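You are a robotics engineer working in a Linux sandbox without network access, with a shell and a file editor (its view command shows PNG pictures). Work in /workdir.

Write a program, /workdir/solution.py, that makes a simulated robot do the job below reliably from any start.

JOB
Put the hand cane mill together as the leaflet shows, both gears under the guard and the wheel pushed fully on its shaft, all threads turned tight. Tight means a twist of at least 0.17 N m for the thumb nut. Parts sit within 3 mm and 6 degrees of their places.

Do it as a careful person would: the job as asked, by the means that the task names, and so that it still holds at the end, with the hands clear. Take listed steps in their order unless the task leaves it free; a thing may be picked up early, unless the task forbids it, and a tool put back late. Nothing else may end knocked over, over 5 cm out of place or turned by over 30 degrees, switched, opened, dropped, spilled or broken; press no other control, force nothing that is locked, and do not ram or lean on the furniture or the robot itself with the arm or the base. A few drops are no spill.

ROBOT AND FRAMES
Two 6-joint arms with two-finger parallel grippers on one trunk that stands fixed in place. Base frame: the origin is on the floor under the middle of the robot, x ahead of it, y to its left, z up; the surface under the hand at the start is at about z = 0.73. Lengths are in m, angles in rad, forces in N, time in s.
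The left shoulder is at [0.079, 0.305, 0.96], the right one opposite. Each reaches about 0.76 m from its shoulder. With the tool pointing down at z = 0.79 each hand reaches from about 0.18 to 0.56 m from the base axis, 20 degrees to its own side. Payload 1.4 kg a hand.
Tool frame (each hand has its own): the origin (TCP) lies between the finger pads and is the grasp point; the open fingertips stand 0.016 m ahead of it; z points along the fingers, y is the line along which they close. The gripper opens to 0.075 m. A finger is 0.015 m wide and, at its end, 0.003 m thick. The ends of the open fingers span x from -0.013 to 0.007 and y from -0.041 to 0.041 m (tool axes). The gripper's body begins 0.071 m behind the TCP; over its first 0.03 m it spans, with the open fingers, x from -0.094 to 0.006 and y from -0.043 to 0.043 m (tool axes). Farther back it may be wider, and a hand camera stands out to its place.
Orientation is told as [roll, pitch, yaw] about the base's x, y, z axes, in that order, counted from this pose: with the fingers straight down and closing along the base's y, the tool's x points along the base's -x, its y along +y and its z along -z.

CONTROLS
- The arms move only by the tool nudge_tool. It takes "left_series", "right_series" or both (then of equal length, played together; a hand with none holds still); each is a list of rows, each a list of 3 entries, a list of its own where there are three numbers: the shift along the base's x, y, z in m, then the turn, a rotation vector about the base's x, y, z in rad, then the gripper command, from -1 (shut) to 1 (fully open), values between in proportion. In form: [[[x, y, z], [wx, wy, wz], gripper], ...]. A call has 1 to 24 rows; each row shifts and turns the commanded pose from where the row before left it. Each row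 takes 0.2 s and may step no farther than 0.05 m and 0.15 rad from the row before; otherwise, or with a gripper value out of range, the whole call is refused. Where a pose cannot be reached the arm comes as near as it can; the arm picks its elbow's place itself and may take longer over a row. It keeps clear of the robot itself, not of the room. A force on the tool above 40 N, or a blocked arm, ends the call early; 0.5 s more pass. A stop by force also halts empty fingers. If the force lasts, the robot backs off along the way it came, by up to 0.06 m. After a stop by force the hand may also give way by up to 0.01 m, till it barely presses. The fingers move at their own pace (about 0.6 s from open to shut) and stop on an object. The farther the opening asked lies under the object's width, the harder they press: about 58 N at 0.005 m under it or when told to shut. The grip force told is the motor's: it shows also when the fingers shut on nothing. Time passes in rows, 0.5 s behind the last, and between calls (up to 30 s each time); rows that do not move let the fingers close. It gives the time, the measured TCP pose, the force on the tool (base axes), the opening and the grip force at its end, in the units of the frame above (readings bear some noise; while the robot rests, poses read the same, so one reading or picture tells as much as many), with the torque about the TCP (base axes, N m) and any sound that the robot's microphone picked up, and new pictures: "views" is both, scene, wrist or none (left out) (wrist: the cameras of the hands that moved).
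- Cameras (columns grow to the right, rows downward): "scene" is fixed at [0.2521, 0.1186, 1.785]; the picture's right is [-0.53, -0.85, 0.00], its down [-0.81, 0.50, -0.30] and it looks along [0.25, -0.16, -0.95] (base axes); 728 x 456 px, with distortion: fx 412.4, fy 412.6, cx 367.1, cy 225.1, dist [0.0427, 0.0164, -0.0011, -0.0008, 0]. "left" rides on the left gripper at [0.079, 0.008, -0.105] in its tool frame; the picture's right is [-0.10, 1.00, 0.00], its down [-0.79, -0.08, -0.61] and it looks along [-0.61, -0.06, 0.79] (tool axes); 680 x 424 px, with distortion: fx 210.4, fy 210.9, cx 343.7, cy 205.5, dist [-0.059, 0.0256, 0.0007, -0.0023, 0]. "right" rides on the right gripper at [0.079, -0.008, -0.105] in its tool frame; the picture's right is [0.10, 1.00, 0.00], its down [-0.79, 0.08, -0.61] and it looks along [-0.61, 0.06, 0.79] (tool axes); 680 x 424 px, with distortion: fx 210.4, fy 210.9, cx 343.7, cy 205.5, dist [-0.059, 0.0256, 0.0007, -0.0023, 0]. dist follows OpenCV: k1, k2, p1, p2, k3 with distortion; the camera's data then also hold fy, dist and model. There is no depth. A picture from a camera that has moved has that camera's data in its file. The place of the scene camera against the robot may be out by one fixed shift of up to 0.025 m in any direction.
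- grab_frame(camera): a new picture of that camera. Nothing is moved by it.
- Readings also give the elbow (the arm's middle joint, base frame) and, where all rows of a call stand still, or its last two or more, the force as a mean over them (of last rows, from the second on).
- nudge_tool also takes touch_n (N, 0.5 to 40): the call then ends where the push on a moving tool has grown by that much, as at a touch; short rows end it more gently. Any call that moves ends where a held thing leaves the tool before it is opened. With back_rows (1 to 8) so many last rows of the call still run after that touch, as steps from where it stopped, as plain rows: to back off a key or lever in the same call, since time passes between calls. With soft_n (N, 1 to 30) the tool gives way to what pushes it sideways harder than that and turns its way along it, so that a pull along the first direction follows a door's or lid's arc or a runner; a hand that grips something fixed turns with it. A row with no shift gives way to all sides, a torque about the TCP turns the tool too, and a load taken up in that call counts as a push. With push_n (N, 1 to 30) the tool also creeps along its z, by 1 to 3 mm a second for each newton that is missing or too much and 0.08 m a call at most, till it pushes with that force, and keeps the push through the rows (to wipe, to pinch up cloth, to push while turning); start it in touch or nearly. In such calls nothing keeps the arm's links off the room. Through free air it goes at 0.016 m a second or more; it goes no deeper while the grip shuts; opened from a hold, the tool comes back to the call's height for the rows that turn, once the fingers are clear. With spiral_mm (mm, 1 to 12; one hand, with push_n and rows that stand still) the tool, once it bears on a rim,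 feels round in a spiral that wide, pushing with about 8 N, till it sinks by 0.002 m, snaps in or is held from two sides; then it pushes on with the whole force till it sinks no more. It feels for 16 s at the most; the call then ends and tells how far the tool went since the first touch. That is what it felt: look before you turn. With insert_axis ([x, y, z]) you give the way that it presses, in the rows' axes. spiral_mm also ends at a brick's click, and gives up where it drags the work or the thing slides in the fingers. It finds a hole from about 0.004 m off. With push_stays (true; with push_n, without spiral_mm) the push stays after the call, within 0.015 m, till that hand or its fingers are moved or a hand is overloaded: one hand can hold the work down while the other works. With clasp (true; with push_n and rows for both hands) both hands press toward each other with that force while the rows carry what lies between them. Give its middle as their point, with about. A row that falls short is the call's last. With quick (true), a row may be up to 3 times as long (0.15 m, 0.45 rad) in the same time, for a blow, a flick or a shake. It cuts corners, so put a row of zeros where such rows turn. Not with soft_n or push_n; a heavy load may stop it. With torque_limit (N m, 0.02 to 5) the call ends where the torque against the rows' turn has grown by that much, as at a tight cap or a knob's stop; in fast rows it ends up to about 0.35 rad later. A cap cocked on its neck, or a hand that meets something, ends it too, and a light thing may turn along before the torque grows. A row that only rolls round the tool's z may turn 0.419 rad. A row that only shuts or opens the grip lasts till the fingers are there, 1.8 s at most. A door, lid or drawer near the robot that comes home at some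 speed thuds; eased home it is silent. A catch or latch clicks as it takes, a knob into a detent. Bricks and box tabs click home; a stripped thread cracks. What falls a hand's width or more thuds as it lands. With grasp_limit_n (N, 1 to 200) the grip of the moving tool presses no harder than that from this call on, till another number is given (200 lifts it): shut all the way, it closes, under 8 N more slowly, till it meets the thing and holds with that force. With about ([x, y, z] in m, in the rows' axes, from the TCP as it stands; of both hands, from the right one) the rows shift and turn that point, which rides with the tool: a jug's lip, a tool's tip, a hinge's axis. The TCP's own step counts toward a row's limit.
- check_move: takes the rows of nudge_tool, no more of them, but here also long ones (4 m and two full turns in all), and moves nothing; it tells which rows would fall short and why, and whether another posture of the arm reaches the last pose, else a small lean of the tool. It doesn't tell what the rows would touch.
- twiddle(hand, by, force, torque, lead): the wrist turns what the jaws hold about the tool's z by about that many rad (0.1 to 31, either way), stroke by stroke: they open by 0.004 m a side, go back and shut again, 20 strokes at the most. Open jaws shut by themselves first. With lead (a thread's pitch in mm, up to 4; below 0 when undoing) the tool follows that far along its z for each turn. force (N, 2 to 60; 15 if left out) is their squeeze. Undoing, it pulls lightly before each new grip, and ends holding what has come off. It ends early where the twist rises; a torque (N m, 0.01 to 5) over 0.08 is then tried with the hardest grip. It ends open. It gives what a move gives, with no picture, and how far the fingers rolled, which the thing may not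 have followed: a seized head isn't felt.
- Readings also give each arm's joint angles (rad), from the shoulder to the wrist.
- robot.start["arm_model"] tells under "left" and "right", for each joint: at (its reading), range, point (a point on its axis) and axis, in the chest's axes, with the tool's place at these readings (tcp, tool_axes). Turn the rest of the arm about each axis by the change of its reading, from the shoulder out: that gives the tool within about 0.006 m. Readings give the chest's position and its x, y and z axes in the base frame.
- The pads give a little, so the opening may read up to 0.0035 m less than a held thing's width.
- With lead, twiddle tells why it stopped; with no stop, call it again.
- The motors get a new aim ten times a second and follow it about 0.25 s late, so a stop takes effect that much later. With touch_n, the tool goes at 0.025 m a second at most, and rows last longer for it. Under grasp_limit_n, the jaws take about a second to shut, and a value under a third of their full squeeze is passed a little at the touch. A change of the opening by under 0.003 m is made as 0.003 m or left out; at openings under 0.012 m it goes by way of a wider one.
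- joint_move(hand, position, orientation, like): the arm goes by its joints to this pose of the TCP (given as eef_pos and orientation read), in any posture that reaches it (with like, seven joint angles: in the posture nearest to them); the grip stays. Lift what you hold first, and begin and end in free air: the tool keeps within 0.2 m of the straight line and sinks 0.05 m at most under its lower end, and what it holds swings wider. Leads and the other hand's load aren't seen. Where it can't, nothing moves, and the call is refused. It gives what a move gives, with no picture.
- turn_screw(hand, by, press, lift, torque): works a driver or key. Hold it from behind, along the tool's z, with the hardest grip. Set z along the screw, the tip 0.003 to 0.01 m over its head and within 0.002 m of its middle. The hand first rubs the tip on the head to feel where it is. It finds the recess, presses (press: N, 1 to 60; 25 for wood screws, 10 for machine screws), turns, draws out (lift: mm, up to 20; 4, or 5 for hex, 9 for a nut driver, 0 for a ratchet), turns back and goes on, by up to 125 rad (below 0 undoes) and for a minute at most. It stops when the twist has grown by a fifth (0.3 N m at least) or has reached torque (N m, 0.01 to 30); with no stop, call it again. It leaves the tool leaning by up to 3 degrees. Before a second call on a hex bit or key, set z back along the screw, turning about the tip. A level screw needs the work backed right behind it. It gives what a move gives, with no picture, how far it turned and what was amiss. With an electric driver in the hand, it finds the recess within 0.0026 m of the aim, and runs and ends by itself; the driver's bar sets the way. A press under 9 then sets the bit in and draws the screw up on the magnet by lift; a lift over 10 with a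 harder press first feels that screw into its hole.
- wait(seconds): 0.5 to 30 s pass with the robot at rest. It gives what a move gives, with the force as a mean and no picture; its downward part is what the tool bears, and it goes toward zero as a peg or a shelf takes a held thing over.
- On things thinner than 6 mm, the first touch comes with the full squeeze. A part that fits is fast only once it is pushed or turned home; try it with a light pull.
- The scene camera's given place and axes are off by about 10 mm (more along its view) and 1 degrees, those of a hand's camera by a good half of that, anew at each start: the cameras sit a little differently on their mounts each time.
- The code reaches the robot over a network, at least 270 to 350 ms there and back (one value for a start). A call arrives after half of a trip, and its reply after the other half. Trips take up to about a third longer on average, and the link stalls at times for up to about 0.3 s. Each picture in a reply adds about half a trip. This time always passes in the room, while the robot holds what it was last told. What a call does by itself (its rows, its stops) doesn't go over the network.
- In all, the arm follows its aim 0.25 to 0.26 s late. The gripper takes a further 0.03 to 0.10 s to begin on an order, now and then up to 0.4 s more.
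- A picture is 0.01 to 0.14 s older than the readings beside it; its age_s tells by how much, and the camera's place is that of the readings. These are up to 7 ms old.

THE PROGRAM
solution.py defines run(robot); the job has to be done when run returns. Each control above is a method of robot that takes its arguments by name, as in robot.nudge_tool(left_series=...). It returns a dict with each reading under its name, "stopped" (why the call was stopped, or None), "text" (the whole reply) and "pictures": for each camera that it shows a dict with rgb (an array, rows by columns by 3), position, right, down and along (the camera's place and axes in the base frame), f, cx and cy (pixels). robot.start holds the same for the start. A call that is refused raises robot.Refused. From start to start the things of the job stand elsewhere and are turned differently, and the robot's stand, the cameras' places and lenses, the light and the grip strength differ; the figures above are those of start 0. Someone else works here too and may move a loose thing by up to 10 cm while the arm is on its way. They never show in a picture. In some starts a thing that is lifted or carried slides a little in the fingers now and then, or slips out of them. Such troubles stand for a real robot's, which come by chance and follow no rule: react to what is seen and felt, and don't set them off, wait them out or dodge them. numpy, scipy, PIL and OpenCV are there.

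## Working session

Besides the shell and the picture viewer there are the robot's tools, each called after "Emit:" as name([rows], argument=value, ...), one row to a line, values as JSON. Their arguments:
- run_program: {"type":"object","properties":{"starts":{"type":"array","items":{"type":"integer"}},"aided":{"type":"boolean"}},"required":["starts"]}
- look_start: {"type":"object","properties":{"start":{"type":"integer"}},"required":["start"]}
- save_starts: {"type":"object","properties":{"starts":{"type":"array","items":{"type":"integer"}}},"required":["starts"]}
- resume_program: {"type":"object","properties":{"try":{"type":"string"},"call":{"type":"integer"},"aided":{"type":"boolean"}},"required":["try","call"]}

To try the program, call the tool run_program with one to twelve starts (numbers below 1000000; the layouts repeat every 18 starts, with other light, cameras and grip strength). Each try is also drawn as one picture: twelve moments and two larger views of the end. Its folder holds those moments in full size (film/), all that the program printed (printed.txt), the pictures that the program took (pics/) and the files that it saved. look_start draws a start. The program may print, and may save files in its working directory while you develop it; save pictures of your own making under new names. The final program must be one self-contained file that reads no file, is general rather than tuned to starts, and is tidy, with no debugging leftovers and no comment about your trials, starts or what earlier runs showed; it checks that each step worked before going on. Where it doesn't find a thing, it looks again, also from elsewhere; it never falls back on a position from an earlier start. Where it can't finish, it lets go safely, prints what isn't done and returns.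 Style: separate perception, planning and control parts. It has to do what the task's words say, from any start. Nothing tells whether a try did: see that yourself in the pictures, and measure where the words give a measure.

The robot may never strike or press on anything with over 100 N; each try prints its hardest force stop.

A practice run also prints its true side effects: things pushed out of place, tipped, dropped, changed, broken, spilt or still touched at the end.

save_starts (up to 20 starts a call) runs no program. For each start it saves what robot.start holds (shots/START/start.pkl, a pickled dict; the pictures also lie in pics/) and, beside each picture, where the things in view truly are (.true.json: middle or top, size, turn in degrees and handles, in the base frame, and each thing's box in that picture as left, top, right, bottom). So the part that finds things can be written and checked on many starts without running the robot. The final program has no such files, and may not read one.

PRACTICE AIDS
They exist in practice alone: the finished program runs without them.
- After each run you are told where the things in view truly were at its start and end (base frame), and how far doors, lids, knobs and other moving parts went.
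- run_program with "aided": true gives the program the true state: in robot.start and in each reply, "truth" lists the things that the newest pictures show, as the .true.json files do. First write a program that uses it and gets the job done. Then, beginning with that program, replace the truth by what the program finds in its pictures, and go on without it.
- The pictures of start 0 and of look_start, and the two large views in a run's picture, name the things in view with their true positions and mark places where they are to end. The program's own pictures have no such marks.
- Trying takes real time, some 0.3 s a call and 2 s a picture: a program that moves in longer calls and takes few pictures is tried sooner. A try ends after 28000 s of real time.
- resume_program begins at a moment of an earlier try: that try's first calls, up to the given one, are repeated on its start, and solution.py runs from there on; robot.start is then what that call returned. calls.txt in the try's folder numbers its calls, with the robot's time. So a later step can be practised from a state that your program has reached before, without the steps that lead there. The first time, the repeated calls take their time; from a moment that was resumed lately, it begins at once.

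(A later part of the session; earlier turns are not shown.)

```bash
cd /workdir && cat src/a_geom.py src/b_models.py
```

```text
"""Puts the hand cane mill together with two soft arms, guided by models fitted to the cameras' pictures."""
import itertools
from collections import namedtuple
from functools import cached_property

import cv2
import numpy as np
from scipy.ndimage import map_coordinates
from scipy.spatial import ConvexHull, cKDTree
from scipy.spatial.transform import Rotation

# ======================================================================================
# Geometry
# ======================================================================================
MM = 1e-3
DEG = np.pi / 180
X, Y, Z = np.eye(3)
SAME = np.eye(4)
TOOL_DOWN = np.diag([-1.0, 1.0, -1.0])
TABLE = 0.73
NEAR_EDGE = 0.18
FAR_ENOUGH = 0.024


def norm(v):
    return np.linalg.norm(v, axis=-1)


def unit(v):
    return v / (norm(v)[..., None] + 1e-12)


def ramp(value, low, high):
    return np.clip((value - low) / (high - low), 0, 1)


def wrap(angle, period=2 * np.pi):
    return (angle + period / 2) % period - period / 2


def skew(v):
    return np.array([[0, -v[2], v[1]], [v[2], 0, -v[0]], [-v[1], v[0], 0]])


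def rot(vector):
    return cv2.Rodrigues(np.array(vector, float))[0]


def turns(axis, angles):
    """Rotation matrices about one unit axis, for an angle or an array of them."""
    K, angles = skew(axis), np.asarray(angles, float)[..., None, None]
    return np.eye(3) + np.sin(angles) * K + (1 - np.cos(angles)) * (K @ K)


def rotvec(R):
    """Rotation vector of a matrix, exact also for very small turns."""
    s = 0.5 * np.array([R[2, 1] - R[1, 2], R[0, 2] - R[2, 0], R[1, 0] - R[0, 1]])
    sine, cosine = norm(s), 0.5 * (np.trace(R) - 1)
    if cosine < -0.9:
        return cv2.Rodrigues(np.ascontiguousarray(R))[0].ravel()
    return s * (np.arctan2(sine, cosine) / sine if sine > 1e-9 else 1.0)


def aligning(a, b):
    """The smallest rotation that takes direction a to direction b."""
    a, b = unit(np.asarray(a, float)), unit(np.asarray(b, float))
    axis = np.cross(a, b)
    if norm(axis) < 1e-6:
        axis = np.cross(a, X if abs(a[0]) < 0.9 else Y)
    return rot(unit(axis) * np.arccos(np.clip(a @ b, -1, 1)))


def orthonormal(R):
    u, _, vt = np.linalg.svd(R)
    return u @ vt


def pose(p=(0, 0, 0), R=np.eye(3)):
    p, R = np.asarray(p, float), np.asarray(R, float)
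    T = np.zeros(np.broadcast_shapes(p.shape[:-1], R.shape[:-2]) + (4, 4))
    T[..., :3, :3], T[..., :3, 3], T[..., 3, 3] = R, p, 1
    return T


def flat_pose(x, y, z, yaw=0.0):
    return pose((x, y, z), turns(Z, yaw))


def mm_pose(x, y, z, R=np.eye(3)):
    return pose(np.array([x, y, z]) * MM, R)


def inv(T):
    R = np.swapaxes(T[..., :3, :3], -1, -2)
    return pose(-(R @ T[..., :3, 3:])[..., 0], R)


def apply(T, points):
    """Points moved by a pose; by each of them if T is an array of poses."""
    shift = T[:3, 3] if T.ndim == 2 else T[..., None, :3, 3]
    return np.asarray(points) @ np.swapaxes(T[..., :3, :3], -1, -2) + shift


def shifted(T, shift):
    return pose(T[..., :3, 3] + shift, T[..., :3, :3])


def stepped(T, step):
    """The pose shifted by step[:3] and turned by step[3:], both in its own axes."""
    return T @ pose(step[:3], rot(step[3:]))


def step_between(A, B):
    D = inv(A) @ B
    return np.r_[D[:3, 3], rotvec(D[:3, :3])]


def blend(A, B, share):
    return stepped(A, share * step_between(A, B))


def carried(T):
    """Maps a step of a parent to the step of a child that sits at T in it."""
    R = T[:3, :3].T
    return np.block([[R, -R @ skew(T[:3, 3])], [np.zeros((3, 3)), R]])


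def heading(T):
    return np.arctan2(T[1, 0], T[0, 0])


def scatter(shift, turn, R=np.eye(3)):
    """Covariance of a step, from deviations in mm and degrees along axes that R takes the step's axes to."""
    sigma = np.r_[np.ones(3) * shift * MM, np.ones(3) * turn * DEG]
    B = np.kron(np.eye(2), R)
    return B.T @ np.diag(sigma ** 2) @ B


def square_root(covariance):
    values, vectors = np.linalg.eigh(covariance)
    return vectors * np.sqrt(np.maximum(values, 0))


def thinned(points, spacing):
    return points[np.sort(np.unique(np.round(points / spacing).astype(int), axis=0, return_index=True)[1])]


# Convex solids are given by their corners, in millimetres.
def box(x0, x1, y0, y1, z0, z1):
    return np.array(list(itertools.product((x0, x1), (y0, y1), (z0, z1))), float)


def block(x0, x1, y0, y1, z0, z1, bevel, drop):
    """A box whose top edges are chamfered."""
    top = box(x0 + bevel, x1 - bevel, y0 + bevel, y1 - bevel, z1, z1)[::2]
    return np.vstack([box(x0, x1, y0, y1, z0, z1 - drop), top])


def lathe(profile, axis=2, at=(0, 0, 0), sides=24, phase=0.0, arc=None):
    """A convex body of revolution from (radius, height) pairs."""
    angles = phase + np.arange(sides) * 2 * np.pi / sides if arc is None else np.linspace(*arc, sides // 2 + 1)
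    rings = [np.c_[r * np.cos(angles), r * np.sin(angles), np.full(len(angles), h)] for r, h in profile]
    return np.roll(np.vstack(rings), axis - 2, axis=1) + at


def basin(x, y, radius, wall, floor, height):
    """The floor and the wall pieces of a dish with round corners."""
    ring = [np.array([[i * (x - radius) + r * np.cos(a), j * (y - radius) + r * np.sin(a), z]
                      for r in (radius, radius - wall) for z in (0, height)])
            for k, (i, j) in enumerate(((1, 1), (-1, 1), (-1, -1), (1, -1)))
            for a in np.linspace(k, k + 1, 5) * np.pi / 2]
    inner = np.array([piece[2] for piece in ring])
    return [np.vstack([inner, inner + Z * floor])] + [np.vstack([ring[i - 1], ring[i]]) for i in range(len(ring))]


def turned(points, angle, axis=Z):
    return points @ turns(axis, angle).T


def painted(paint, solids):
    return [(solid, paint) for solid in solids]


class Shape:
    """A union of painted convex solids less some cut-outs."""

    def __init__(self, solids, cuts=(), step=1.5):
        self.corners = [np.asarray(v, float) * MM for v, _ in solids]
        self.paints = np.array([paint for _, paint in solids])
        self.hulls = [ConvexHull(v) for v in self.corners + [np.asarray(v, float) * MM for v in cuts]]
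        self.faces = [np.unique(h.equations.round(7), axis=0) for h in self.hulls]
        planes = np.tile([0.0, 0.0, 0.0, -1.0], (len(self.faces), max(map(len, self.faces)), 1))
        for padded, face in zip(planes, self.faces):
            padded[:len(face)] = face
        self.planes, self.cut_planes = planes[:len(solids)], planes[len(solids):]
        self.centres = np.array([(v.min(0) + v.max(0)) / 2 for v in self.corners])
        self.radii = np.array([norm(v - c).max() for v, c in zip(self.corners, self.centres)])
        self.vertices = np.vstack(self.corners)
        self.low, self.high = self.vertices.min(0), self.vertices.max(0)
        self.middle = (self.low + self.high) / 2
        self.radius = norm(self.vertices - self.middle).max()
        self.step = step * MM
        self.skins = {}

    @cached_property
    def edges(self):
        """Points along the creases and along the seams of round faces, which can become silhouettes."""
        rows = []
        for index, hull in enumerate(self.hulls):
            for f, (triangle, neighbours) in enumerate(zip(hull.simplices, hull.neighbors)):
                for k, g in enumerate(neighbours):
                    na, nb = hull.equations[f, :3], hull.equations[g, :3]
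                    if g > f and na @ nb < 0.9995:
                        a, b = hull.points[triangle[k - 1]], hull.points[triangle[k - 2]]
                        count = int(round(norm(a - b) / self.step + 0.3))
                        rows += [(*(a + (b - a) * (i + 0.5) / count), *(b - a), *na, *nb, index) for i in range(count)]
        rows = np.array(rows)
        points, along, na, nb, solid = rows[:, :3], unit(rows[:, 3:6]), rows[:, 6:9], rows[:, 9:12], rows[:, 12]
        smooth, whole = (na * nb).sum(1) > 0.9, solid < len(self.corners)
        filled = np.mean([self.contains(points + 0.15 * MM * (na * np.cos(a) + np.cross(along, na) * np.sin(a)))
                          for a in (np.arange(24) + 0.5) * np.pi / 12], axis=0)
        crease = (abs(filled - 0.5) > 0.05) & (filled > 0.02) & (filled < 0.98)
        keep = np.where(smooth, (filled < 0.52) & (filled > 0.3) & whole, crease)
        paints = self.paints[np.where(whole, solid, 0).astype(int)]
        return Edges(points[keep], along[keep], np.stack([na, nb], axis=1)[keep], smooth[keep], paints[keep])

    @cached_property
    def marks(self):
        """Points well inside the solids, with their paints."""
        rows = [np.c_[c + 0.65 * (v - c), np.full(len(v), paint)]
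                for v, c, paint in zip(self.corners, (v.mean(0) for v in self.corners), self.paints)]
        return thinned(np.vstack(rows), self.radius / 5)

    def skin(self, spacing):
        """Points all over the solids' surfaces, about spacing millimetres apart."""
        if spacing not in self.skins:
            points = [self.vertices]
            for hull in self.hulls[:len(self.corners)]:
                for corners in hull.points[hull.simplices]:
                    count = int(1.5 * norm(corners - np.roll(corners, 1, 0)).max() / (spacing * MM)) + 1
                    i, j = np.triu_indices(count + 1)
                    points.append(np.c_[i, j - i, count - j] / count @ corners)
            self.skins[spacing] = thinned(np.vstack(points), spacing * MM)
        return self.skins[spacing]

    def contains(self, points):
        inside = np.zeros(len(points), bool)
        for planes, centre, radius in zip(self.planes, self.centres, self.radii):
            near = np.flatnonzero(((points - centre) ** 2).sum(1) <= radius ** 2)
            inside[near] |= (points[near] @ planes[:, :3].T + planes[:, 3]).max(1) < 0
        for planes in self.cut_planes:
            inside &= (points @ planes[:, :3].T + planes[:, 3]).max(1) > 0
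        return inside

    @cached_property
    def field(self):
        """Origin, cell size and values of a grid of distances from the solids."""
        cell = max(1.5 * MM, self.radius / 70)
        origin = self.low - FAR_ENOUGH
        values = np.full(np.ceil((self.high + FAR_ENOUGH - origin) / cell).astype(int) + 1, FAR_ENOUGH, np.float32)
        for corners, faces in zip(self.corners, self.faces):
            low, high = corners.min(0), corners.max(0)
            part = tuple(slice(int((a - FAR_ENOUGH - o) / cell), int((b + FAR_ENOUGH - o) / cell) + 1)
                         for a, b, o in zip(low, high, origin))
            x, y, z = axes = [(o + i * cell).astype(np.float32) for o, i in zip(origin, np.ogrid[part])]
            outside = np.sqrt(sum((v - np.clip(v, a, b)) ** 2 for v, a, b in zip(axes, low, high)))
            depth = np.where(outside > 0, outside, -1).astype(np.float32)
            for a, b, c, d in faces.astype(np.float32):
                np.maximum(depth, a * x + b * y + (c * z + d), out=depth)
            np.minimum(values[part], depth, out=values[part])
        return origin, cell, values

    def distance(self, points):
        """Each point's distance from the solids, negative inside and FAR_ENOUGH at most."""
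        origin, cell, values = self.field
        return map_coordinates(values, ((points - origin) / cell).T, order=1, cval=FAR_ENOUGH)

    def cast(self, origin, rays, shrink=0.0):
        """Distance along each unit ray to the first solid (inf for none), and that solid's paint."""
        reach, paint = np.full(len(rays), np.inf), np.zeros(len(rays), int)
        to = self.middle - origin
        near = np.flatnonzero(to @ to - np.maximum(rays @ to, 0) ** 2 < self.radius ** 2)
        if len(near):
            to = self.centres - origin
            i, j = np.nonzero((to ** 2).sum(1) - np.maximum(rays[near] @ to.T, 0) ** 2 < self.radii ** 2)
            i = near[i]
            height = (self.planes[..., :3] @ origin + self.planes[..., 3] + shrink)[j]
            rate = (self.planes[j, :, :3] @ rays[i, :, None])[..., 0] + 1e-12
            t = -height / rate
            enter = np.where(rate < 0, t, 0).max(1)
            hit = np.flatnonzero((enter > 0) & (enter < np.where(rate > 0, t, np.inf).min(1)))
            hit = hit[np.argsort(-enter[hit])]
            reach[i[hit]], paint[i[hit]] = enter[hit], self.paints[j[hit]]
        return reach, paint


Edges = namedtuple('Edges', 'points along normals smooth paints')


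# ======================================================================================
# Models of the kit, of the robot and of the job (millimetres)
# ======================================================================================
NONE, BLUE, BRASS, RED, YELLOW, BLACK, STEEL, WOOD, WHITE = range(9)
TRAY_FLOOR = 6 * MM
FRAME_BASE = 15.9 * MM
HALF_TURNS = {name: turns(axis, np.pi) for name, axis in zip('xyz', (X, Y, Z))}


def frame_shape():
    """The rollers lie along x, the wheel goes at +x, the guard at -x and the chute at -y."""
    base = np.vstack([box(-100 + i, 100 - i, -85 + i, 85 - i, 4.7 + j, 15.9 - j)
                      for i, j in ((0, 2), (0.15, 1.23), (0.59, 0.59), (1.23, 0.15), (2, 0))])
    side = [block(45.2, 61.1, 15.5, 33.1, 15.9, 137.2, 1.4, 4.4), block(45.2, 61.1, -33.1, -15.5, 15.9, 137.2, 1.4, 4.4),
            box(45.2, 61.1, -15.5, 15.5, 15.9, 42.1), box(-30.3, 30.3, 53.2, 56.2, 15.9, 20)]
    side += [np.array([[x, k * y, z] for x in (49.1, 57.2) for y, z in ((33.1, 15.9), (60, 15.9), (33.1, 85.2))])
             for k in (1, -1)]
    rest = [box(-12.1, 12.1, -83.2, -59, 15.9, 34), block(-83.7, -64, -27.4, 27.4, 15.9, 29.4, 1.9, 6),
            box(-94.4, -90.9, -31, 31, 15.9, 26)]
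    studs = [lathe([(3, 137.2), (3, 159)], at=(k * 53.1, k * 24, 0), sides=16) for k in (1, -1)]
    return Shape(painted(BLUE, [base] + side + [turned(v, np.pi) for v in side] + rest) + painted(STEEL, studs),
                 [box(-5.3, 5.3, -76.4, -65.8, 15.9, 34)])


def bearing_shape(height, grooves):
    h = height / 2
    solids = [box(-8.44, 8.44, -14.85, 14.85, -h, h), box(8.44, 11.28, -19.87, 19.87, -h, h),
              box(-11.28, -8.44, -19.87, 19.87, -h, h)]
    groove = lathe([(7.57, -11.28), (7.57, 11.28)], axis=0, at=(0, 0, h), arc=(np.pi, 2 * np.pi))
    return Shape(painted(BRASS, solids), [groove, turned(groove, np.pi, X)][:grooves])


def roller_shape(long):
    steel = [lathe([(22.7, -40), (22.7, 40)], axis=0, sides=32), lathe([(6.95, -68.5), (6.95, -40)], axis=0),
             lathe([(6.95, 40), (6.95, 68)], axis=0)]
    if long:
        steel.append(lathe([(7, 68), (7, 92), (5, 95)], axis=0, sides=6))
    return Shape(painted(STEEL, steel) + [(lathe([(24.5, -77.7), (24.5, -68.5)], axis=0, sides=32), BLACK)])


def plate_shape():
    return Shape(painted(BLUE, [box(-63.1, 63.1, -33, 33, 0, 7.8), box(-23.3, 23.3, -5.45, 5.45, 7.8, 22.2)]),
                 [lathe([(3.7, 0), (3.7, 7.8)], at=(k * 53.1, k * 24, 0), sides=16) for k in (1, -1)])


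def nut_shape():
    return Shape(painted(RED, [lathe([(7.9, 0), (7.9, 11)]), lathe([(12.35, 11), (12.35, 26.3)])]),
                 [lathe([(3.1, 0), (3.1, 26.3)], sides=16)])


def guard_shape():
    walls = [box(-11, -8, -31, 31, 0, 129), box(-8, 11, -31, -28, 0, 129), box(-8, 11, 28, 31, 0, 129),
             box(-8, 11, -28, 28, 126, 129)]
    return Shape(painted(YELLOW, walls) + [(lathe([(5.8, 129), (5.8, 143.6)], at=(-2.4, 0, 0)), BLACK)])


def chute_shape():
    return Shape(painted(STEEL, [box(-5, 5, -5, 5, 0, 60.5), box(-17.6, 17.6, -22, 40, 60.5, 62.7),
                                 box(-17.6, -15.6, -22, 40, 62.7, 78), box(15.6, 17.6, -22, 40, 62.7, 78)]))


def wheel_shape():
    a = np.arange(16) * np.pi / 8
    section = np.c_[56.2 + 5.85 * np.cos(a), 0 * a, 5.85 + 5.85 * np.sin(a)]
    rim = [turned(np.vstack([section, turned(section, 10 * DEG)]), i * 10 * DEG) for i in range(36)]
    spokes = [turned(lathe([(4, 10.5), (4, 56.2)], axis=0, at=(0, 0, 5.85), sides=16), i * 60 * DEG) for i in range(6)]
    handle = lathe([(7.7, 10.3), (9, 51.7), (6, 58.1)], at=(52.1, 0, 0))
    return Shape(painted(RED, rim + spokes + [lathe([(12.5, 0), (12.5, 24)])]) + [(handle, WOOD)],
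                 [lathe([(7.1, 0), (7.1, 24)], sides=6)])


def tray_shape(roller_x, stands):
    wood, cuts = [], []
    for x in (roller_x - 53.1, roller_x + 53.1):
        wood += [box(x - 4.8, x + 4.8, -49, -21, 6, 29), box(x - 4.8, x + 4.8, -49, -43, 29, 37.7),
                 box(x - 4.8, x + 4.8, -27, -21, 29, 37.7)]
    if stands:
        wood += [box(85.5, 110.5, -52.7, -27.7, 6, 21.7), box(66.8, 82.5, 68.6, 123.4, 6, 17.8),
                 box(54, 56.7, 64.2, 127.8, 6, 15.8)]
        cuts = [box(92.5, 103.5, -45.7, -34.7, 6, 21.7)]
    return Shape(painted(WHITE, basin(150, 165.1, 11.2, 4, 6, 13.1)) + painted(WOOD, wood), cuts, step=2.5)


Grip = namedtuple('Grip', 'centre axis width cost')


def grips(xs, ys, zs, axis, width, cost=0.0):
    """Places where the fingers can close along axis, on a grid of centres."""
    return [Grip(np.array(c, float) * MM, axis, width * MM, cost) for c in itertools.product(xs, ys, zs)]


def round_grips(centres, spin, width, cost=0.0):
    """Places where the fingers can close on a round body from any side."""
    across = X if spin[0] == 0 else Y
    return [Grip(np.array(c, float) * MM, turns(spin, a) @ across, width * MM, cost)
            for c in centres for a in np.arange(0, 180, 15) * DEG]


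class Kind:
    """What is known of one kind of thing: its shape, mass, grips, symmetries and the sides it can lie on."""

    def __init__(self, name, shape, mass=0.0, grips=(), twins=(), spin=None, beds=(), odd_beds=()):
        self.name, self.shape, self.mass, self.grips, self.spin = name, shape, mass, grips, spin
        self.twins = pose(R=np.array([np.eye(3)] + [HALF_TURNS[axis] for axis in twins]))
        if spin is not None:
            self.twins = pose(R=turns(spin, np.arange(24) * 15 * DEG))
        self.beds = [self._lying_on(down) for down in beds]
        self.every_bed = self.beds + [self._lying_on(down) for down in odd_beds]
        self.paint = shape.paints[0]

    def _lying_on(self, down):
        """The pose on the plane z = 0, with the middle over the origin, on the face that looks most nearly down."""
        faces = ConvexHull(self.shape.vertices).equations
        face = faces[np.argmax(faces[:, :3] @ np.asarray(down, float))]
        R = aligning(face[:3], -Z)
        return pose(np.r_[-(R @ self.shape.middle)[:2], -face[3]], R)


def bearing_kind(name, height, grooves, twins, beds):
    levels = np.linspace(5 - height / 2, height / 2 - 5, 3 if height < 30 else 5)
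    places = (grips([0], [0], levels, X, 22.6) + grips([0], [-9, 9], levels, X, 22.6, 0.3)
              + grips([0], [0], levels, Y, 39.7, 1.5) + grips([0], [-11, 11], [0], Z, height, 1.0))
    return Kind(name, bearing_shape(height, grooves), height * 0.005, places, twins, beds=beds)


def roller_kind(name, long):
    places = round_grips([(0, 0, 0), (-7, 0, 0)], X, 45) + round_grips([(7, 0, 0), (-14, 0, 0)], X, 45, 0.5)
    return Kind(name, roller_shape(long), 0.5, places, spin=X, odd_beds=[(0.02, 0, -1)])


FRAME = Kind('frame', frame_shape(), 2.2, odd_beds=[-Z], grips=(
    grips([-53.1, 53.1], [-24.3, 24.3], [112], X, 16) + grips([-53.1, 53.1], [-24.3, 24.3], [112], Y, 17.6)))
HALF = bearing_kind('half bearing', 23.6, 1, 'z', [-Z, Z, X, Y])
DOUBLE = bearing_kind('double bearing', 45.7, 2, 'xyz', [-Z, X, Y])
SHORT = roller_kind('short roller', False)
LONG = roller_kind('long roller', True)
PAN = Kind('juice pan', Shape(painted(STEEL, basin(42.7, 49.8, 7.4, 1.3, 1.5, 19.6))), 0.1, twins='z', beds=[-Z, Z],
           grips=grips([-42, 42], [-32, -16, 0, 16, 32], [12, 15], X, 1.3) + grips([0], [-49.1, 49.1], [12, 15], Y, 1.3))
PLATE = Kind('top plate', plate_shape(), 0.2, twins='z', beds=[-Z], odd_beds=[(0, 0.46, 0.89)], grips=(
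    grips([-8, 0, 8], [0], [18.5, 20, 21.5], Y, 10.9) + grips([-20, 0, 20], [0], [6], Y, 66, 1.0)))
NUT = Kind('thumb nut', nut_shape(), 0.01, spin=Z, beds=[-Z, Z], odd_beds=[(1, 0, -0.4)], grips=(
    round_grips([(0, 0, 18)], Z, 24.7) + grips([0], [0], [13], Z, 26.3, 1.0)))
GUARD = Kind('gear guard', guard_shape(), 0.1, beds=[-Z, -X, X, Y, -Y], grips=(
    round_grips([(-2.4, 0, 137.5), (-2.4, 0, 140)], Z, 11.6) + grips([0], [0], [70, 100, 120], Y, 62, 0.3)
    + grips([0], [-26, 26], [70, 100, 122], X, 22, 0.6)))
CHUTE = Kind('feed chute', chute_shape(), 0.05, beds=[(0, 1, -0.58), (0, -1, -0.28), (1, 0, -0.21), (-1, 0, -0.21)],
             odd_beds=[Z, X, -X], grips=(
    grips([0], [-12, 0, 12, 26], [69], X, 35.2) + grips([0], [0], [32, 44], X, 10, 0.7)
    + grips([0], [0], [32, 44], Y, 10, 0.7) + grips([-14, 14], [-12, 9, 30], [69.2], Z, 17.5, 0.7)
    + grips([-12, 12], [9], [66], Y, 62, 1.2)))
WHEEL = Kind('hand wheel', wheel_shape(), 0.25, beds=[-Z], odd_beds=[(-0.4, 0, 0.9)], grips=(
    round_grips([(0, 0, 18), (0, 0, 20.5)], Z, 25) + round_grips([(52.1, 0, 45)], Z, 17.6, 2.5)))
LEFT_TRAY = Kind('left tray', tray_shape(-40.2, True), odd_beds=[-Z])
RIGHT_TRAY = Kind('right tray', tray_shape(-15, False), odd_beds=[-Z])

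# The trays' compartments: where the parts are looked for first.
KIT = {LEFT_TRAY: [(HALF, mm_pose(100, -113.5, 17.9)), (DOUBLE, mm_pose(35, -113.5, 28.9)),
                   (HALF, mm_pose(-30, -113.5, 17.9, HALF_TURNS['x'])), (NUT, mm_pose(-95, -113.5, 6)),
                   (SHORT, mm_pose(-40.2, -35, 36.3)), (PAN, mm_pose(-65, 80, 6)), (GUARD, mm_pose(71, 96, 6)),
                   (CHUTE, mm_pose(98, -40.2, 6))],
       RIGHT_TRAY: [(HALF, mm_pose(-100, -113.5, 17.9)), (DOUBLE, mm_pose(-35, -113.5, 28.9)),
                    (HALF, mm_pose(30, -113.5, 17.9, HALF_TURNS['x'])), (NUT, mm_pose(94.5, -113.5, 6)),
                    (LONG, mm_pose(-15, -35, 36.3, turns(X, 22 * DEG))),
                    (PLATE, mm_pose(84, 80, 6, turns(Z, 90 * DEG))), (WHEEL, mm_pose(-58, 85, 6, turns(Z, 150 * DEG)))]}

# The hand, in the tool's frame. A finger is given by its sections: z, front x, back x, inner y, outer y.
FINGER_SECTIONS = [(8.6, 9.2, -1.9, -1.2, 1.3), (-16.1, 8.6, -24.8, -0.6, 6.0), (-39.1, 8.9, -43.5, 0, 16.0),
                   (-52.4, 8.6, -66.4, 0, 21.3), (-58.1, 9.1, -88.5, 0, 22.5), (-64.8, 9.1, -88.5, 0, 22.5)]
PAD = np.array([0, 0, 6]) * MM
FINGERTIP = np.array([2, 0, 15]) * MM
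EYE = np.array([79, 0, -105]) * MM
FULL_OPENING = 0.075


def finger_shape(side, sections):
    rings = [box(back, front, side * inner, side * outer, z, z)[::2] for z, front, back, inner, outer in sections]
    return Shape(painted(BLACK, [np.vstack(pair) for pair in zip(rings, rings[1:])]))


FINGERS = [finger_shape(side, FINGER_SECTIONS) for side in (1, -1)]
FINGER_BLADES = [finger_shape(side, FINGER_SECTIONS[:4]) for side in (1, -1)]
FINGER_HULLS = [finger_shape(side, [(15, 7, -3, 0, 3), (8.6, 9.2, -8, 0, 3.3)]
                             + [(z, f, b, 0, o) for z, f, b, _, o in FINGER_SECTIONS[1:]]) for side in (1, -1)]
PALM = Shape(painted(BLACK, [box(-93, 6, -43, 43, -90, -71), box(-90, 9, -30, 30, -71, -59),
                             box(-92, -72, -20, 20, -112, -90), lathe([(29, -90), (29, -195)], at=(-44, 0, 0), sides=16)]))
CAMERA_STALK = Shape(painted(BLACK, [box(-16, 80, -12, 12, -138, -120), box(66, 106, -26, 26, -138, -96)]))
ARM_LINKS = [Shape(painted(WHITE, [lathe([(50, -45), (50, 310)], sides=8)])),
             Shape(painted(WHITE, [lathe([(62, -45), (62, 60), (42, 250)], sides=8)])),
             Shape(painted(BLACK, [lathe([(37, -42), (37, 42)], axis=1, sides=8), box(-90, -20, -33, 33, 0, 108)]))]
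ROBOT_BEAM = Shape(painted(BLACK, [box(0, 160, -560, 560, 790, 895)]))


def hand_solids(tool, opening, fingers=FINGERS):
    return [(shape, tool @ pose(Y * side * opening / 2)) for shape, side in zip(fingers, (1, -1))] + [(PALM, tool)]


# The leaflet: each part's seat in the frame. A part comes in by way of lead, meets the seat's mouth depth before it is
# home, and is let go at one of the offsets in release (the first is best), as the fingers do not fit everywhere.
Seat = namedtuple('Seat', 'kind pose lead depth release lean', defaults=[[(0, 0, 0)], 180])
UP_SIDE_DOWN = HALF_TURNS['x']
SLIDES = [(0, 0, 0), (0, 0, 6), (0, 0, 12), (0, 0, 18)]
LEAFLET = [Seat(PAN, mm_pose(0, 0, 15.9), [(0, 105, 24), (0, 92, 9), (0, 45, 8)], 0, [(0, 22, 5), (0, 34, 5)]),
           Seat(HALF, mm_pose(53.1, 0, 53.9), [(0, 0, 112)], 95.1, SLIDES),
           Seat(HALF, mm_pose(-53.1, 0, 53.9), [(0, 0, 112)], 95.1, SLIDES),
           Seat(SHORT, mm_pose(0, 0, 65.5), [(0, 0, 105)], 22, [(0, 0, 0), (0, 0, 4), (0, 0, 8)]),
           Seat(DOUBLE, mm_pose(53.1, 0, 88.8), [(0, 0, 88)], 71.2, SLIDES[:2]),
           Seat(DOUBLE, mm_pose(-53.1, 0, 88.8), [(0, 0, 88)], 71.2, SLIDES[:2]),
           Seat(LONG, mm_pose(0, 0, 111.5), [(0, 0, 60)], 22),
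           Seat(HALF, mm_pose(53.1, 0, 123.7, UP_SIDE_DOWN), [(0, 0, 42)], 25.3, [(0, 0, 12), (0, 0, 15)]),
           Seat(HALF, mm_pose(-53.1, 0, 123.7, UP_SIDE_DOWN), [(0, 0, 42)], 25.3, [(0, 0, 12), (0, 0, 15)]),
           Seat(PLATE, mm_pose(0, 0, 137.2), [(0, 0, 38)], 21.8),
           Seat(NUT, mm_pose(53.1, 24, 145), [(0, 0, 30)], 14, lean=2),
           Seat(NUT, mm_pose(-53.1, -24, 145), [(0, 0, 30)], 14, lean=2),
           Seat(CHUTE, mm_pose(0, -71.1, 15.9), [(0, -22, 32), (0, 0, 24)], 18.1),
           Seat(GUARD, mm_pose(-77.8, 0, 15.9), [(-34, 0, 22), (0, 0, 19)], 13.5),
           Seat(WHEEL, mm_pose(68, 0, 111.5, turns(Y, 90 * DEG)), [(42, 0, 0)], 27)]
```

```bash
cd /workdir && cat src/c_vision.py src/d_chain.py src/e_estimate.py
```

```text
# ======================================================================================
# Perception: pictures, and the fitting of models to their edges
# ======================================================================================
RANDOM = np.random.default_rng(0)


class Picture:
    """A picture with its lens, its colour gradients and each paint's likelihood for every pixel."""

    def __init__(self, data, balance=(1, 1, 1)):
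        self.focal = np.array([data['f'], data['fy']], np.float32)
        self.centre = np.array([data['cx'], data['cy']], np.float32)
        self.dist = [float(k) for k in data['dist']]
        self.rgb = np.asarray(data['rgb'])
        self.height, self.width = self.rgb.shape[:2]
        self.field = 1.02 * np.hypot(self.width, self.height) / 2 / self.focal[0]
        image = cv2.GaussianBlur(self.rgb.astype(np.float32) / 255, (0, 0), 0.6)
        self.slope_x = cv2.Scharr(image, -1, 1, 0, scale=1 / 32)
        self.slope_y = cv2.Scharr(image, -1, 0, 1, scale=1 / 32)
        self.level = cv2.blur(image.max(2), (5, 5)) + 0.15
        self.paints = self._paint_likelihoods(image * np.float32(balance))

    @staticmethod
    def _paint_likelihoods(image):
        hue, saturation, value = cv2.split(cv2.cvtColor(image, cv2.COLOR_RGB2HSV))

        def tone(middle, full, none, grey, strong):
            return ramp(abs((hue - middle + 180) % 360 - 180), none, full) * ramp(saturation, grey, strong)

        lit = ramp(value, 0.04, 0.10)
        return {BLUE: tone(212, 15, 30, 0.12, 0.28) * lit,
                BRASS: tone(32, 9, 15, 0.48, 0.62) * lit,
                RED: tone(356, 12, 22, 0.35, 0.5) * lit,
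                YELLOW: tone(52, 7, 13, 0.4, 0.58) * lit,
                BLACK: ramp(value, 0.42, 0.25) * ramp(saturation * value, 0.12, 0.06)}

    @cached_property
    def grain(self):
        """Each pixel's edge as a vector at twice its normal's angle, of length 1 for a clear edge."""
        gx, gy = self.slope_x, self.slope_y
        field = np.dstack([(gx * gx - gy * gy).sum(2), 2 * (gx * gy).sum(2)]) / self.level[..., None] ** 2
        return cv2.GaussianBlur(field / (norm(field)[..., None] + 0.045 ** 2), (0, 0), 0.8)

    def project(self, points):
        """Pixels of points in the camera's frame."""
        depth = np.maximum(points[..., 2], 1e-3)
        x, y = points[..., 0] / depth, points[..., 1] / depth
        k1, k2, p1, p2, k3 = self.dist
        r2 = np.minimum(x * x + y * y, 9)
        gain = 1 + r2 * (k1 + r2 * (k2 + r2 * k3)) + 2 * (p1 * y + p2 * x)
        return np.stack([x * gain + p2 * r2, y * gain + p1 * r2], axis=-1) * self.focal + self.centre

    def rays(self, pixels):
        """Unit rays in the camera's frame."""
        K = np.array([[self.focal[0], 0, self.centre[0]], [0, self.focal[1], self.centre[1]], [0, 0, 1]])
        xy = cv2.undistortPoints(np.asarray(pixels, float).reshape(-1, 1, 2), K, np.array(self.dist))[:, 0]
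        return unit(np.c_[xy, np.ones(len(xy))])

    def shows(self, points, border=3):
        pixels = self.project(points)
        return ((points[..., 2] > 0.02) & (np.hypot(points[..., 0], points[..., 1]) < self.field * points[..., 2])
                & (pixels > border).all(-1) & (pixels < [self.width - 1 - border, self.height - 1 - border]).all(-1))

    @staticmethod
    def sample(image, pixels):
        """The image at pixels of the shape (rows, columns, 2)."""
        return cv2.remap(image, np.ascontiguousarray(pixels, np.float32), None, cv2.INTER_LINEAR)


def first_hits(solids, rays, shrink=0.0):
    """Distance and paint of what each camera ray meets; solids lists (shape, pose in the camera's frame)."""
    reach, paint = np.full(len(rays), np.inf), np.zeros(len(rays), int)
    for shape, T in solids:
        r, p = shape.cast(-T[:3, :3].T @ T[:3, 3], rays @ T[:3, :3], shrink)
        paint, reach = np.where(r < reach, p, paint), np.minimum(r, reach)
    return reach, paint


class Outline:
    """The visible edge points of a model that sits at local in a root, with the picture's edges near each."""

    def __init__(self, picture, shape, root, local, solids, spacing=3.0, most=400):
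        self.picture, edges, T = picture, shape.edges, root @ local
        middle = apply(T, shape.middle)
        self.solids = [(s, P) for s, P in solids if self._overlap(middle, shape.radius, apply(P, s.middle), s.radius)]
        points = apply(T, edges.points)
        facing = np.einsum('nkd,nd->nk', edges.normals, points @ T[:3, :3])
        index = np.flatnonzero(picture.shows(points) & (~edges.smooth | (facing[:, 0] * facing[:, 1] < 0)))
        points = points[index]
        tangent = picture.project(points + edges.along[index] @ T[:3, :3].T * 1e-4) - picture.project(points)
        length = norm(tangent) * shape.step / 1e-4
        spacing = max(spacing, length.sum() / (2 * most))
        keep = np.diff(np.floor(np.cumsum(np.minimum(length, spacing)) / spacing + 1e-6), prepend=0) > 0
        keep[keep] = first_hits(self.solids, unit(points[keep]), 0.25 * MM)[0] > norm(points[keep]) - 0.3 * MM
        points, index = points[keep], index[keep]
        self.count, self.own = len(index), edges.paints[index]
        self.normal = unit(tangent[keep]) @ np.array([[0, 1.0], [-1.0, 0]])
        moved = picture.project(points[:, None] + np.vstack([np.zeros(3), root[:3, :3].T * 1e-5]))
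        self.pixels = moved[:, 0]
        slope = ((moved[:, 1:] - moved[:, :1]) * self.normal[:, None]).sum(2) / 1e-5
        self.gradient = np.c_[slope, np.cross(apply(local, edges.points[index]), slope)]
        self.noise = np.hypot(0.45, 0.15 * MM * norm(slope))

    @staticmethod
    def _overlap(a, ra, b, rb):
        cones = np.arcsin(np.minimum([ra / norm(a), rb / norm(b)], 1))
        return cones.max() > 1.5 or np.arccos(np.clip(unit(a) @ unit(b), -1, 1)) < cones.sum() + 0.02

    def search(self, window, rim_only=False):
        """Looks along each point's normal for edges that have the right paints on their two sides."""
        picture, normal, self.window = self.picture, self.normal, window
        offsets = np.arange(-window - 3, window + 4, dtype=float)
        line = self.pixels[:, None] + offsets[:, None] * normal[:, None]
        gx, gy = picture.sample(picture.slope_x, line), picture.sample(picture.slope_y, line)
        nx, ny = normal[:, None, :1], normal[:, None, 1:]
        across, lengthwise = norm(gx * nx + gy * ny), norm(gx * ny - gy * nx)
        strength = np.maximum(across - 1.2 * lengthwise, 0) / (picture.sample(picture.level, line) + 1e-6)
        before, here, after = across[:, 2:-4], across[:, 3:-3], across[:, 4:-2]
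        strength = strength[:, 3:-3] ** 2
        weight = strength / (strength + 0.035 ** 2) * ((here > before) & (here >= after))
        beside = picture.rays(np.vstack([self.pixels - 1.5 * normal, self.pixels + 1.5 * normal]))
        sides = first_hits(self.solids, beside)[1].reshape(2, -1) == self.own
        self.rim = sides[0] != sides[1]
        for paint in set(self.own) & set(picture.paints):
            rows = self.own == paint
            likely = picture.sample(picture.paints[paint], line[rows])
            for side, seen in zip(sides, (likely[:, 1:-5], likely[:, 5:-1])):
                weight[rows] *= np.where(side[rows, None], 0.15 + 0.85 * seen, 1 - 0.8 * seen)
        if rim_only:
            weight *= self.rim[:, None]
        place = offsets[3:-3] + np.clip(0.5 * (after - before) / (2 * here - before - after + 1e-9), -0.5, 0.5)
        best = np.argsort(-weight, axis=1)[:, :min(8, 2 + window // 2)]
        self.found, self.weight = np.take_along_axis(place, best, 1), np.take_along_axis(weight, best, 1)


class Matches:
    """The outlines of one rigid group in some pictures, taken together."""

    def __init__(self, outlines, spread, rim_only):
        self.outlines = outlines
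        self.gradient, self.noise = self._all('gradient'), self._all('noise')
        self.blur = np.sqrt((self.gradient @ spread * self.gradient).sum(1).mean())
        self.window = int(np.clip(3 * self.blur + 2, 4, 48))
        for outline in outlines:
            outline.search(self.window, rim_only)
        self.found, self.weight, self.rim = self._all('found'), self._all('weight'), self._all('rim')

    def _all(self, name):
        return np.concatenate([getattr(outline, name) for outline in self.outlines])

    def match(self, step, sigma):
        """For each point, how far the picture's edge lies beyond it after the step, and the confidence in that."""
        gap = self.found - (self.gradient @ step)[:, None]
        share = self.weight * np.exp(-0.5 * (gap / sigma) ** 2)
        total = share.sum(1)
        return (share * gap).sum(1) / (total + 1e-9), total / (total + 0.15)

    def best_step(self, covariance, tries=480):
        """The step, drawn from a Gaussian, that lays the outlines best on the pictures' edges."""
        root = square_root(covariance)
        some = slice(None, None, len(self.found) // 350 + 1)
        gradient, span = (self.gradient[some] @ root).astype(np.float32), 4 * self.window
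        grid = np.arange(span + 1, dtype=np.float32) / 2 - self.window
        gaps = (self.found[some, :, None].astype(np.float32) - grid) ** 2
        rows = np.arange(len(gradient)) * (span + 1)
        mean, spread = np.zeros(6), np.eye(6) * 1.3
        for _ in range(9):
            sigma = np.float32(max(0.9, 0.35 * np.sqrt(((gradient @ spread) ** 2).sum(1).mean())))
            table = np.log1p((self.weight[some, :, None] * np.exp(gaps / (-2 * sigma ** 2))).max(1) / 0.2)
            table[:, [0, -1]] = 0
            steps = mean + RANDOM.standard_normal((tries, 6)) @ spread.T
            steps[0] = mean
            at = np.clip(2 * steps.astype(np.float32) @ gradient.T + span / 2 + 0.5, 0, span).astype(int)
            score = table.ravel()[at + rows].sum(1) - 1.0 * (steps ** 2).sum(1)
            elite = steps[np.argsort(-score)[:tries // 20]]
            mean = elite.mean(0)
            spread = np.linalg.cholesky(0.85 * np.cov(elite.T) + 0.1 * spread @ spread.T)
            if sigma <= 0.91:
                break
        return root @ mean


View = namedtuple('View', 'picture camera solids')
Fit = namedtuple('Fit', 'pose information pull score count')
NO_FIT = Fit(None, None, None, 0.0, 0)


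def in_camera(view, skip=()):
    """The view's solids in its camera's frame, without those that belong to the owners in skip."""
    return [(shape, inv(view.camera) @ T) for owner, shape, T in view.solids if owner not in skip]


def fit(views, members, T, covariance, skip=(), rim_only=False):
    """Fits a rigid group of (shape, local pose), thought to be at T give or take the covariance, to the views.

    The result holds the best pose, the normal equations of the pictures' evidence on a step from there, and the share
    of the group's edge points that the pictures bear out.
    """
    others, now, spread = [in_camera(view, skip) for view in views], T, covariance
    for rounds_left in (3, 2, 1, 0):
        outlines = []
        for view, solids in zip(views, others):
            root = inv(view.camera) @ now
            solids = solids + [(shape, root @ local) for shape, local in members]
            outlines += [Outline(view.picture, shape, root, local, solids) for shape, local in members]
        outlines = [outline for outline in outlines if outline.count > 3]
        if sum(outline.count for outline in outlines) < 12:
            return NO_FIT
        matches = Matches(outlines, spread, rim_only)
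        if matches.blur < 1.0 or not rounds_left:
            break
        now = stepped(now, matches.best_step(spread))
        spread = spread * max(0.2, 0.7 / matches.blur) ** 2
    start, step, G = step_between(T, now), np.zeros(6), matches.gradient
    for sigma in (1.6, 1.3, 1.1, 1.0, 0.9, 0.8, 0.8):
        gap, confidence = matches.match(step, sigma)
        weight = confidence / matches.noise ** 2 * min(1.0, 40 * len(views) / (confidence.sum() + 1e-9))
        information = G.T @ (G * weight[:, None])
        pull = G.T @ (weight * gap) + information @ (start + step)
        step = covariance @ np.linalg.solve(np.eye(6) + information @ covariance, pull) - start
    counts = np.where(matches.rim, 1.0, 0.0 if rim_only else 0.6)
    score = counts @ matches.match(step, 0.8)[1] / (counts.sum() + 1e-9)
    return Fit(stepped(now, step), information, pull - information @ (start + step), score, len(counts))


# ======================================================================================
# Kinematics
# ======================================================================================
class Chain:
    """One arm: a turning base, three pitch joints, and a wrist that swings sideways and rolls."""
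    JOINTS = [0, 1, 3, 4, 5, 6]

    def __init__(self, model, chest):
        self.mirrored = model['axis'][0][2] > 0
        at, points = self.posture(model['at']), np.array(model['point'])[self.JOINTS]
        self.low, self.high = np.sort([self.posture(limits) for limits in np.transpose(model['range'])], axis=0)
        self.base = chest @ pose(np.r_[points[0, :2], points[1, 2]])
        self.shoulder = norm(points[1, :2] - points[0, :2])
        self.upper, self.fore = norm(points[2] - points[1]), norm(points[3] - points[2])
        outward = turns(Z, -at[0]) @ X
        forearm = points[3] - points[2]
        self.kink = at[1] + at[2] - np.arctan2(forearm @ outward, forearm[2])
        pitch = at[1:4].sum()
        down = outward * np.sin(pitch) + Z * np.cos(pitch)
        self.drop = (points[4] - points[3]) @ down
        self.tcp = np.array(model['tool_axes']) @ (model['tcp'] - points[3] - self.drop * down)
        self.low[2] = self.kink + 10 * DEG

    def posture(self, readings):
        """The joint angles, counted alike for both arms."""
        q = np.array(readings)[self.JOINTS]
        return q * [-1, 1, 1, 1, -1, -1] + [0, 0, 0, 0, np.pi, 0] if self.mirrored else q

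    def links(self, q):
        """Poses of the upper arm, the forearm, the wrist and the tool; q may be an array of postures."""
        q = np.moveaxis(q, -1, 0)
        T = self.base @ pose(R=turns(Z, -q[0])) @ pose(X * self.shoulder, turns(Y, q[1]))
        fore = T @ pose(Z * self.upper, turns(Y, q[2] - self.kink))
        wrist = fore @ pose(Z * self.fore, turns(Y, q[3] + self.kink))
        tool = wrist @ pose(Z * self.drop, turns(X, np.pi / 2 - q[4]) @ turns(Z, -q[5])) @ pose(self.tcp)
        return T, fore, wrist, tool

    def tool(self, q):
        return self.links(q)[3]

    def solve(self, T):
        """The joint angles for tool poses; NaN where the arm is too short."""
        T = inv(self.base) @ T
        wrist = T[..., :3, 3] - T[..., :3, :3] @ self.tcp
        azimuth = np.arctan2(wrist[..., 1], wrist[..., 0])
        R = turns(Z, -azimuth) @ T[..., :3, :3]
        pitch = np.arctan2(R[..., 0, 2], R[..., 2, 2]) % (2 * np.pi)
        out = norm(wrist[..., :2]) - self.shoulder - self.drop * np.sin(pitch)
        up = wrist[..., 2] - self.drop * np.cos(pitch)
        cosine = (out ** 2 + up ** 2 - self.upper ** 2 - self.fore ** 2) / (2 * self.upper * self.fore)
        bend = np.arccos(np.where(abs(cosine) <= 1, cosine, np.nan))
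        lift = np.arctan2(out, up) - np.arctan2(self.fore * np.sin(bend), self.upper + self.fore * np.cos(bend))
        return np.stack([-azimuth, lift, bend + self.kink, pitch - lift - bend - self.kink,
                         np.pi / 2 + np.arcsin(np.clip(R[..., 1, 2], -1, 1)),
                         np.arctan2(-R[..., 1, 0], R[..., 1, 1])], axis=-1)

    def room(self, q):
        """How far each joint is from its nearer limit."""
        return np.nan_to_num(np.minimum(q - self.low, self.high - q), nan=-1)

    def strain(self, q):
        """A cost that grows toward the joints' limits, the stretched elbow and the wrist's singular posture."""
        room = self.room(q) - np.array([0, 0, 10, 0, 8, 0]) * DEG
        return np.where(room.min(-1) > 4 * DEG, (ramp(room, 26 * DEG, 4 * DEG) ** 2).sum(-1), np.inf)

    def jacobian(self, q):
        """The tool's step, in its own axes, for a turn of each joint."""
        T = self.tool(q + np.vstack([np.zeros(6), 1e-5 * np.eye(6)]))
        return np.array([step_between(T[0], t) for t in T[1:]]).T / 1e-5

    def gravity(self, q, load):
        """The torque of the arm's own weight, and of a load at the tool, about each joint."""
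        upper, fore, wrist, tool = self.links(q + np.vstack([np.zeros(6), 1e-5 * np.eye(6)]))
        masses = [(1.5, upper, Z * self.upper / 2), (1.0, fore, Z * self.fore / 2), (0.45, wrist, (-0.04, 0, 0.074)),
                  (0.4, tool, -self.tcp), (0.6, tool, (-0.035, 0, -0.09)), (load, tool, (0, 0, 0))]
        energy = sum(9.81 * mass * (T[:, 2, :3] @ np.asarray(at, float) + T[:, 2, 3]) for mass, T, at in masses)
        return (energy[0] - energy[1:]) / 1e-5


# ======================================================================================
# Perception: one joint estimate of the arms' errors, the cameras' places and the things' poses
# ======================================================================================
class Estimate:
    """An extended Kalman filter whose state is the errors of a tree of nodes."""

    def __init__(self):
        self.nodes, self.covariance = [], np.zeros((0, 0))

    def add(self, node, covariance):
        size = len(self.covariance)
        self.covariance = np.pad(self.covariance, (0, len(covariance)))
        self.covariance[size:, size:] = covariance
        self.nodes.append(node)
        return slice(size, size + len(covariance))

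    def relation(self, a, b):
        """The pose of node b in node a (None is the base), and the gradient of its step by the state."""
        if a is None:
            return b.pose, b.gradient()
        T = inv(a.pose) @ b.pose
        return T, b.gradient() - carried(T) @ a.gradient()

    def doubt(self, a, b):
        H = self.relation(a, b)[1]
        return H @ self.covariance @ H.T

    def correct(self, a, b, information, pull, floor):
        """Takes in normal equations on the step of b in a, trusting them no further than the covariance floor."""
        H = self.relation(a, b)[1]
        cross = self.covariance @ H.T
        gain = cross @ np.linalg.inv(np.eye(6) + information @ (H @ cross + floor))
        change = gain @ pull
        self.covariance -= gain @ information @ cross.T
        self.covariance = (self.covariance + self.covariance.T) / 2
        for node in self.nodes:
            node.absorb(change[node.rows])

    def fade(self, rows, keep, covariance):
        """Keeps a share of what is known of some rows, and adds fresh doubt."""
        self.covariance[rows] *= np.reshape(keep, (-1, 1))
        self.covariance[:, rows] *= keep
        self.covariance[rows, rows] += covariance


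class Node:
    """Something that is fixed at an uncertain pose in its parent."""

    def __init__(self, estimate, parent, local, covariance):
        self.estimate, self.parent, self.local = estimate, parent, local
        self.rows = estimate.add(self, covariance)

    @property
    def pose(self):
        return self.local if self.parent is None else self.parent.pose @ self.local

    def gradient(self):
        size = len(self.estimate.covariance)
        J = np.zeros((6, size)) if self.parent is None else carried(self.local) @ self.parent.gradient()
        J[:, self.rows] += np.eye(6)
        return J

    def absorb(self, step):
        self.local = stepped(self.local, step)

    def loosen(self, covariance):
        self.estimate.fade(self.rows, 1.0, covariance)

    def reset(self, parent, local, covariance):
        self.parent, self.local = parent, local
        self.estimate.fade(self.rows, 0.0, covariance)

    def move_to(self, parent):
        """Hands the node to another parent without moving it."""
        self.local, H = self.estimate.relation(parent, self)
        self.parent, P = parent, self.estimate.covariance
        P[self.rows] = H @ P
        P[:, self.rows] = P @ H.T


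class Tool:
    """A hand's true pose. Each joint is off its reading by an offset, its give, its lash and a passing wobble."""
    DEVIATIONS = np.array([[0.5, 0.5, 0.6, 1.8, 1.8, 1.8], [0.05, 0.04, 0.06, 0.35, 0.35, 0.35],
                           [0.1, 0.2, 0.2, 0.3, 0.3, 0.3], [0.09, 0.07, 0.09, 0.2, 0.2, 0.25]]) * DEG

    def __init__(self, estimate, chain):
        self.estimate, self.chain = estimate, chain
        self.errors = np.zeros((4, 6))
        self.rows = estimate.add(self, np.diag(self.DEVIATIONS.ravel() ** 2))
        self.q, self.load, self.opening = None, 0.0, FULL_OPENING

    def follow(self, q, opening):
        """Takes in the joints' readings after a move."""
        if self.q is not None:
            keep = np.exp(-norm(q - self.q) / 0.7)
            self.errors[3] *= keep
            wobble = slice(self.rows.stop - 6, self.rows.stop)
            self.estimate.fade(wobble, keep, np.diag(self.DEVIATIONS[3] ** 2 * (1 - keep ** 2)))
        self.q, self.opening, self.factors = q, opening, self._factors(q)
        self.absorb(np.zeros(24))

    def _factors(self, q):
        torque = self.chain.gravity(q, self.load)
        return np.array([np.ones(6), torque, np.tanh(torque / 0.05), np.ones(6)])

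    def absorb(self, change):
        self.errors = self.errors + change.reshape(4, 6)
        self.posture = self.q + (self.errors * self.factors).sum(0)
        self.pose = self.chain.tool(self.posture)

    def gradient(self):
        J = np.zeros((6, len(self.estimate.covariance)))
        J[:, self.rows] = np.tile(self.chain.jacobian(self.posture), 4) * self.factors.ravel()
        return J

    def reading_for(self, posture):
        """What the joints read when the arm truly is in this posture."""
        errors = self.errors * self._factors(posture)
        return posture - errors[:3].sum(0) - errors[3] * np.exp(-norm(posture - self.posture) / 0.7)

    def solids(self, fingers=FINGERS):
        return (hand_solids(self.pose, self.opening, fingers) + [(CAMERA_STALK, self.pose)]
                + list(zip(ARM_LINKS, self.chain.links(self.posture))))


class Body(Node):
    """A thing of the job. It is lost while its pose is unknown."""

    def __init__(self, estimate, kind):
        super().__init__(estimate, None, SAME, np.zeros((6, 6)))
        self.kind, self.lost, self.seat = kind, True, None

    @property
    def held(self):
        return isinstance(self.parent, Tool)
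```

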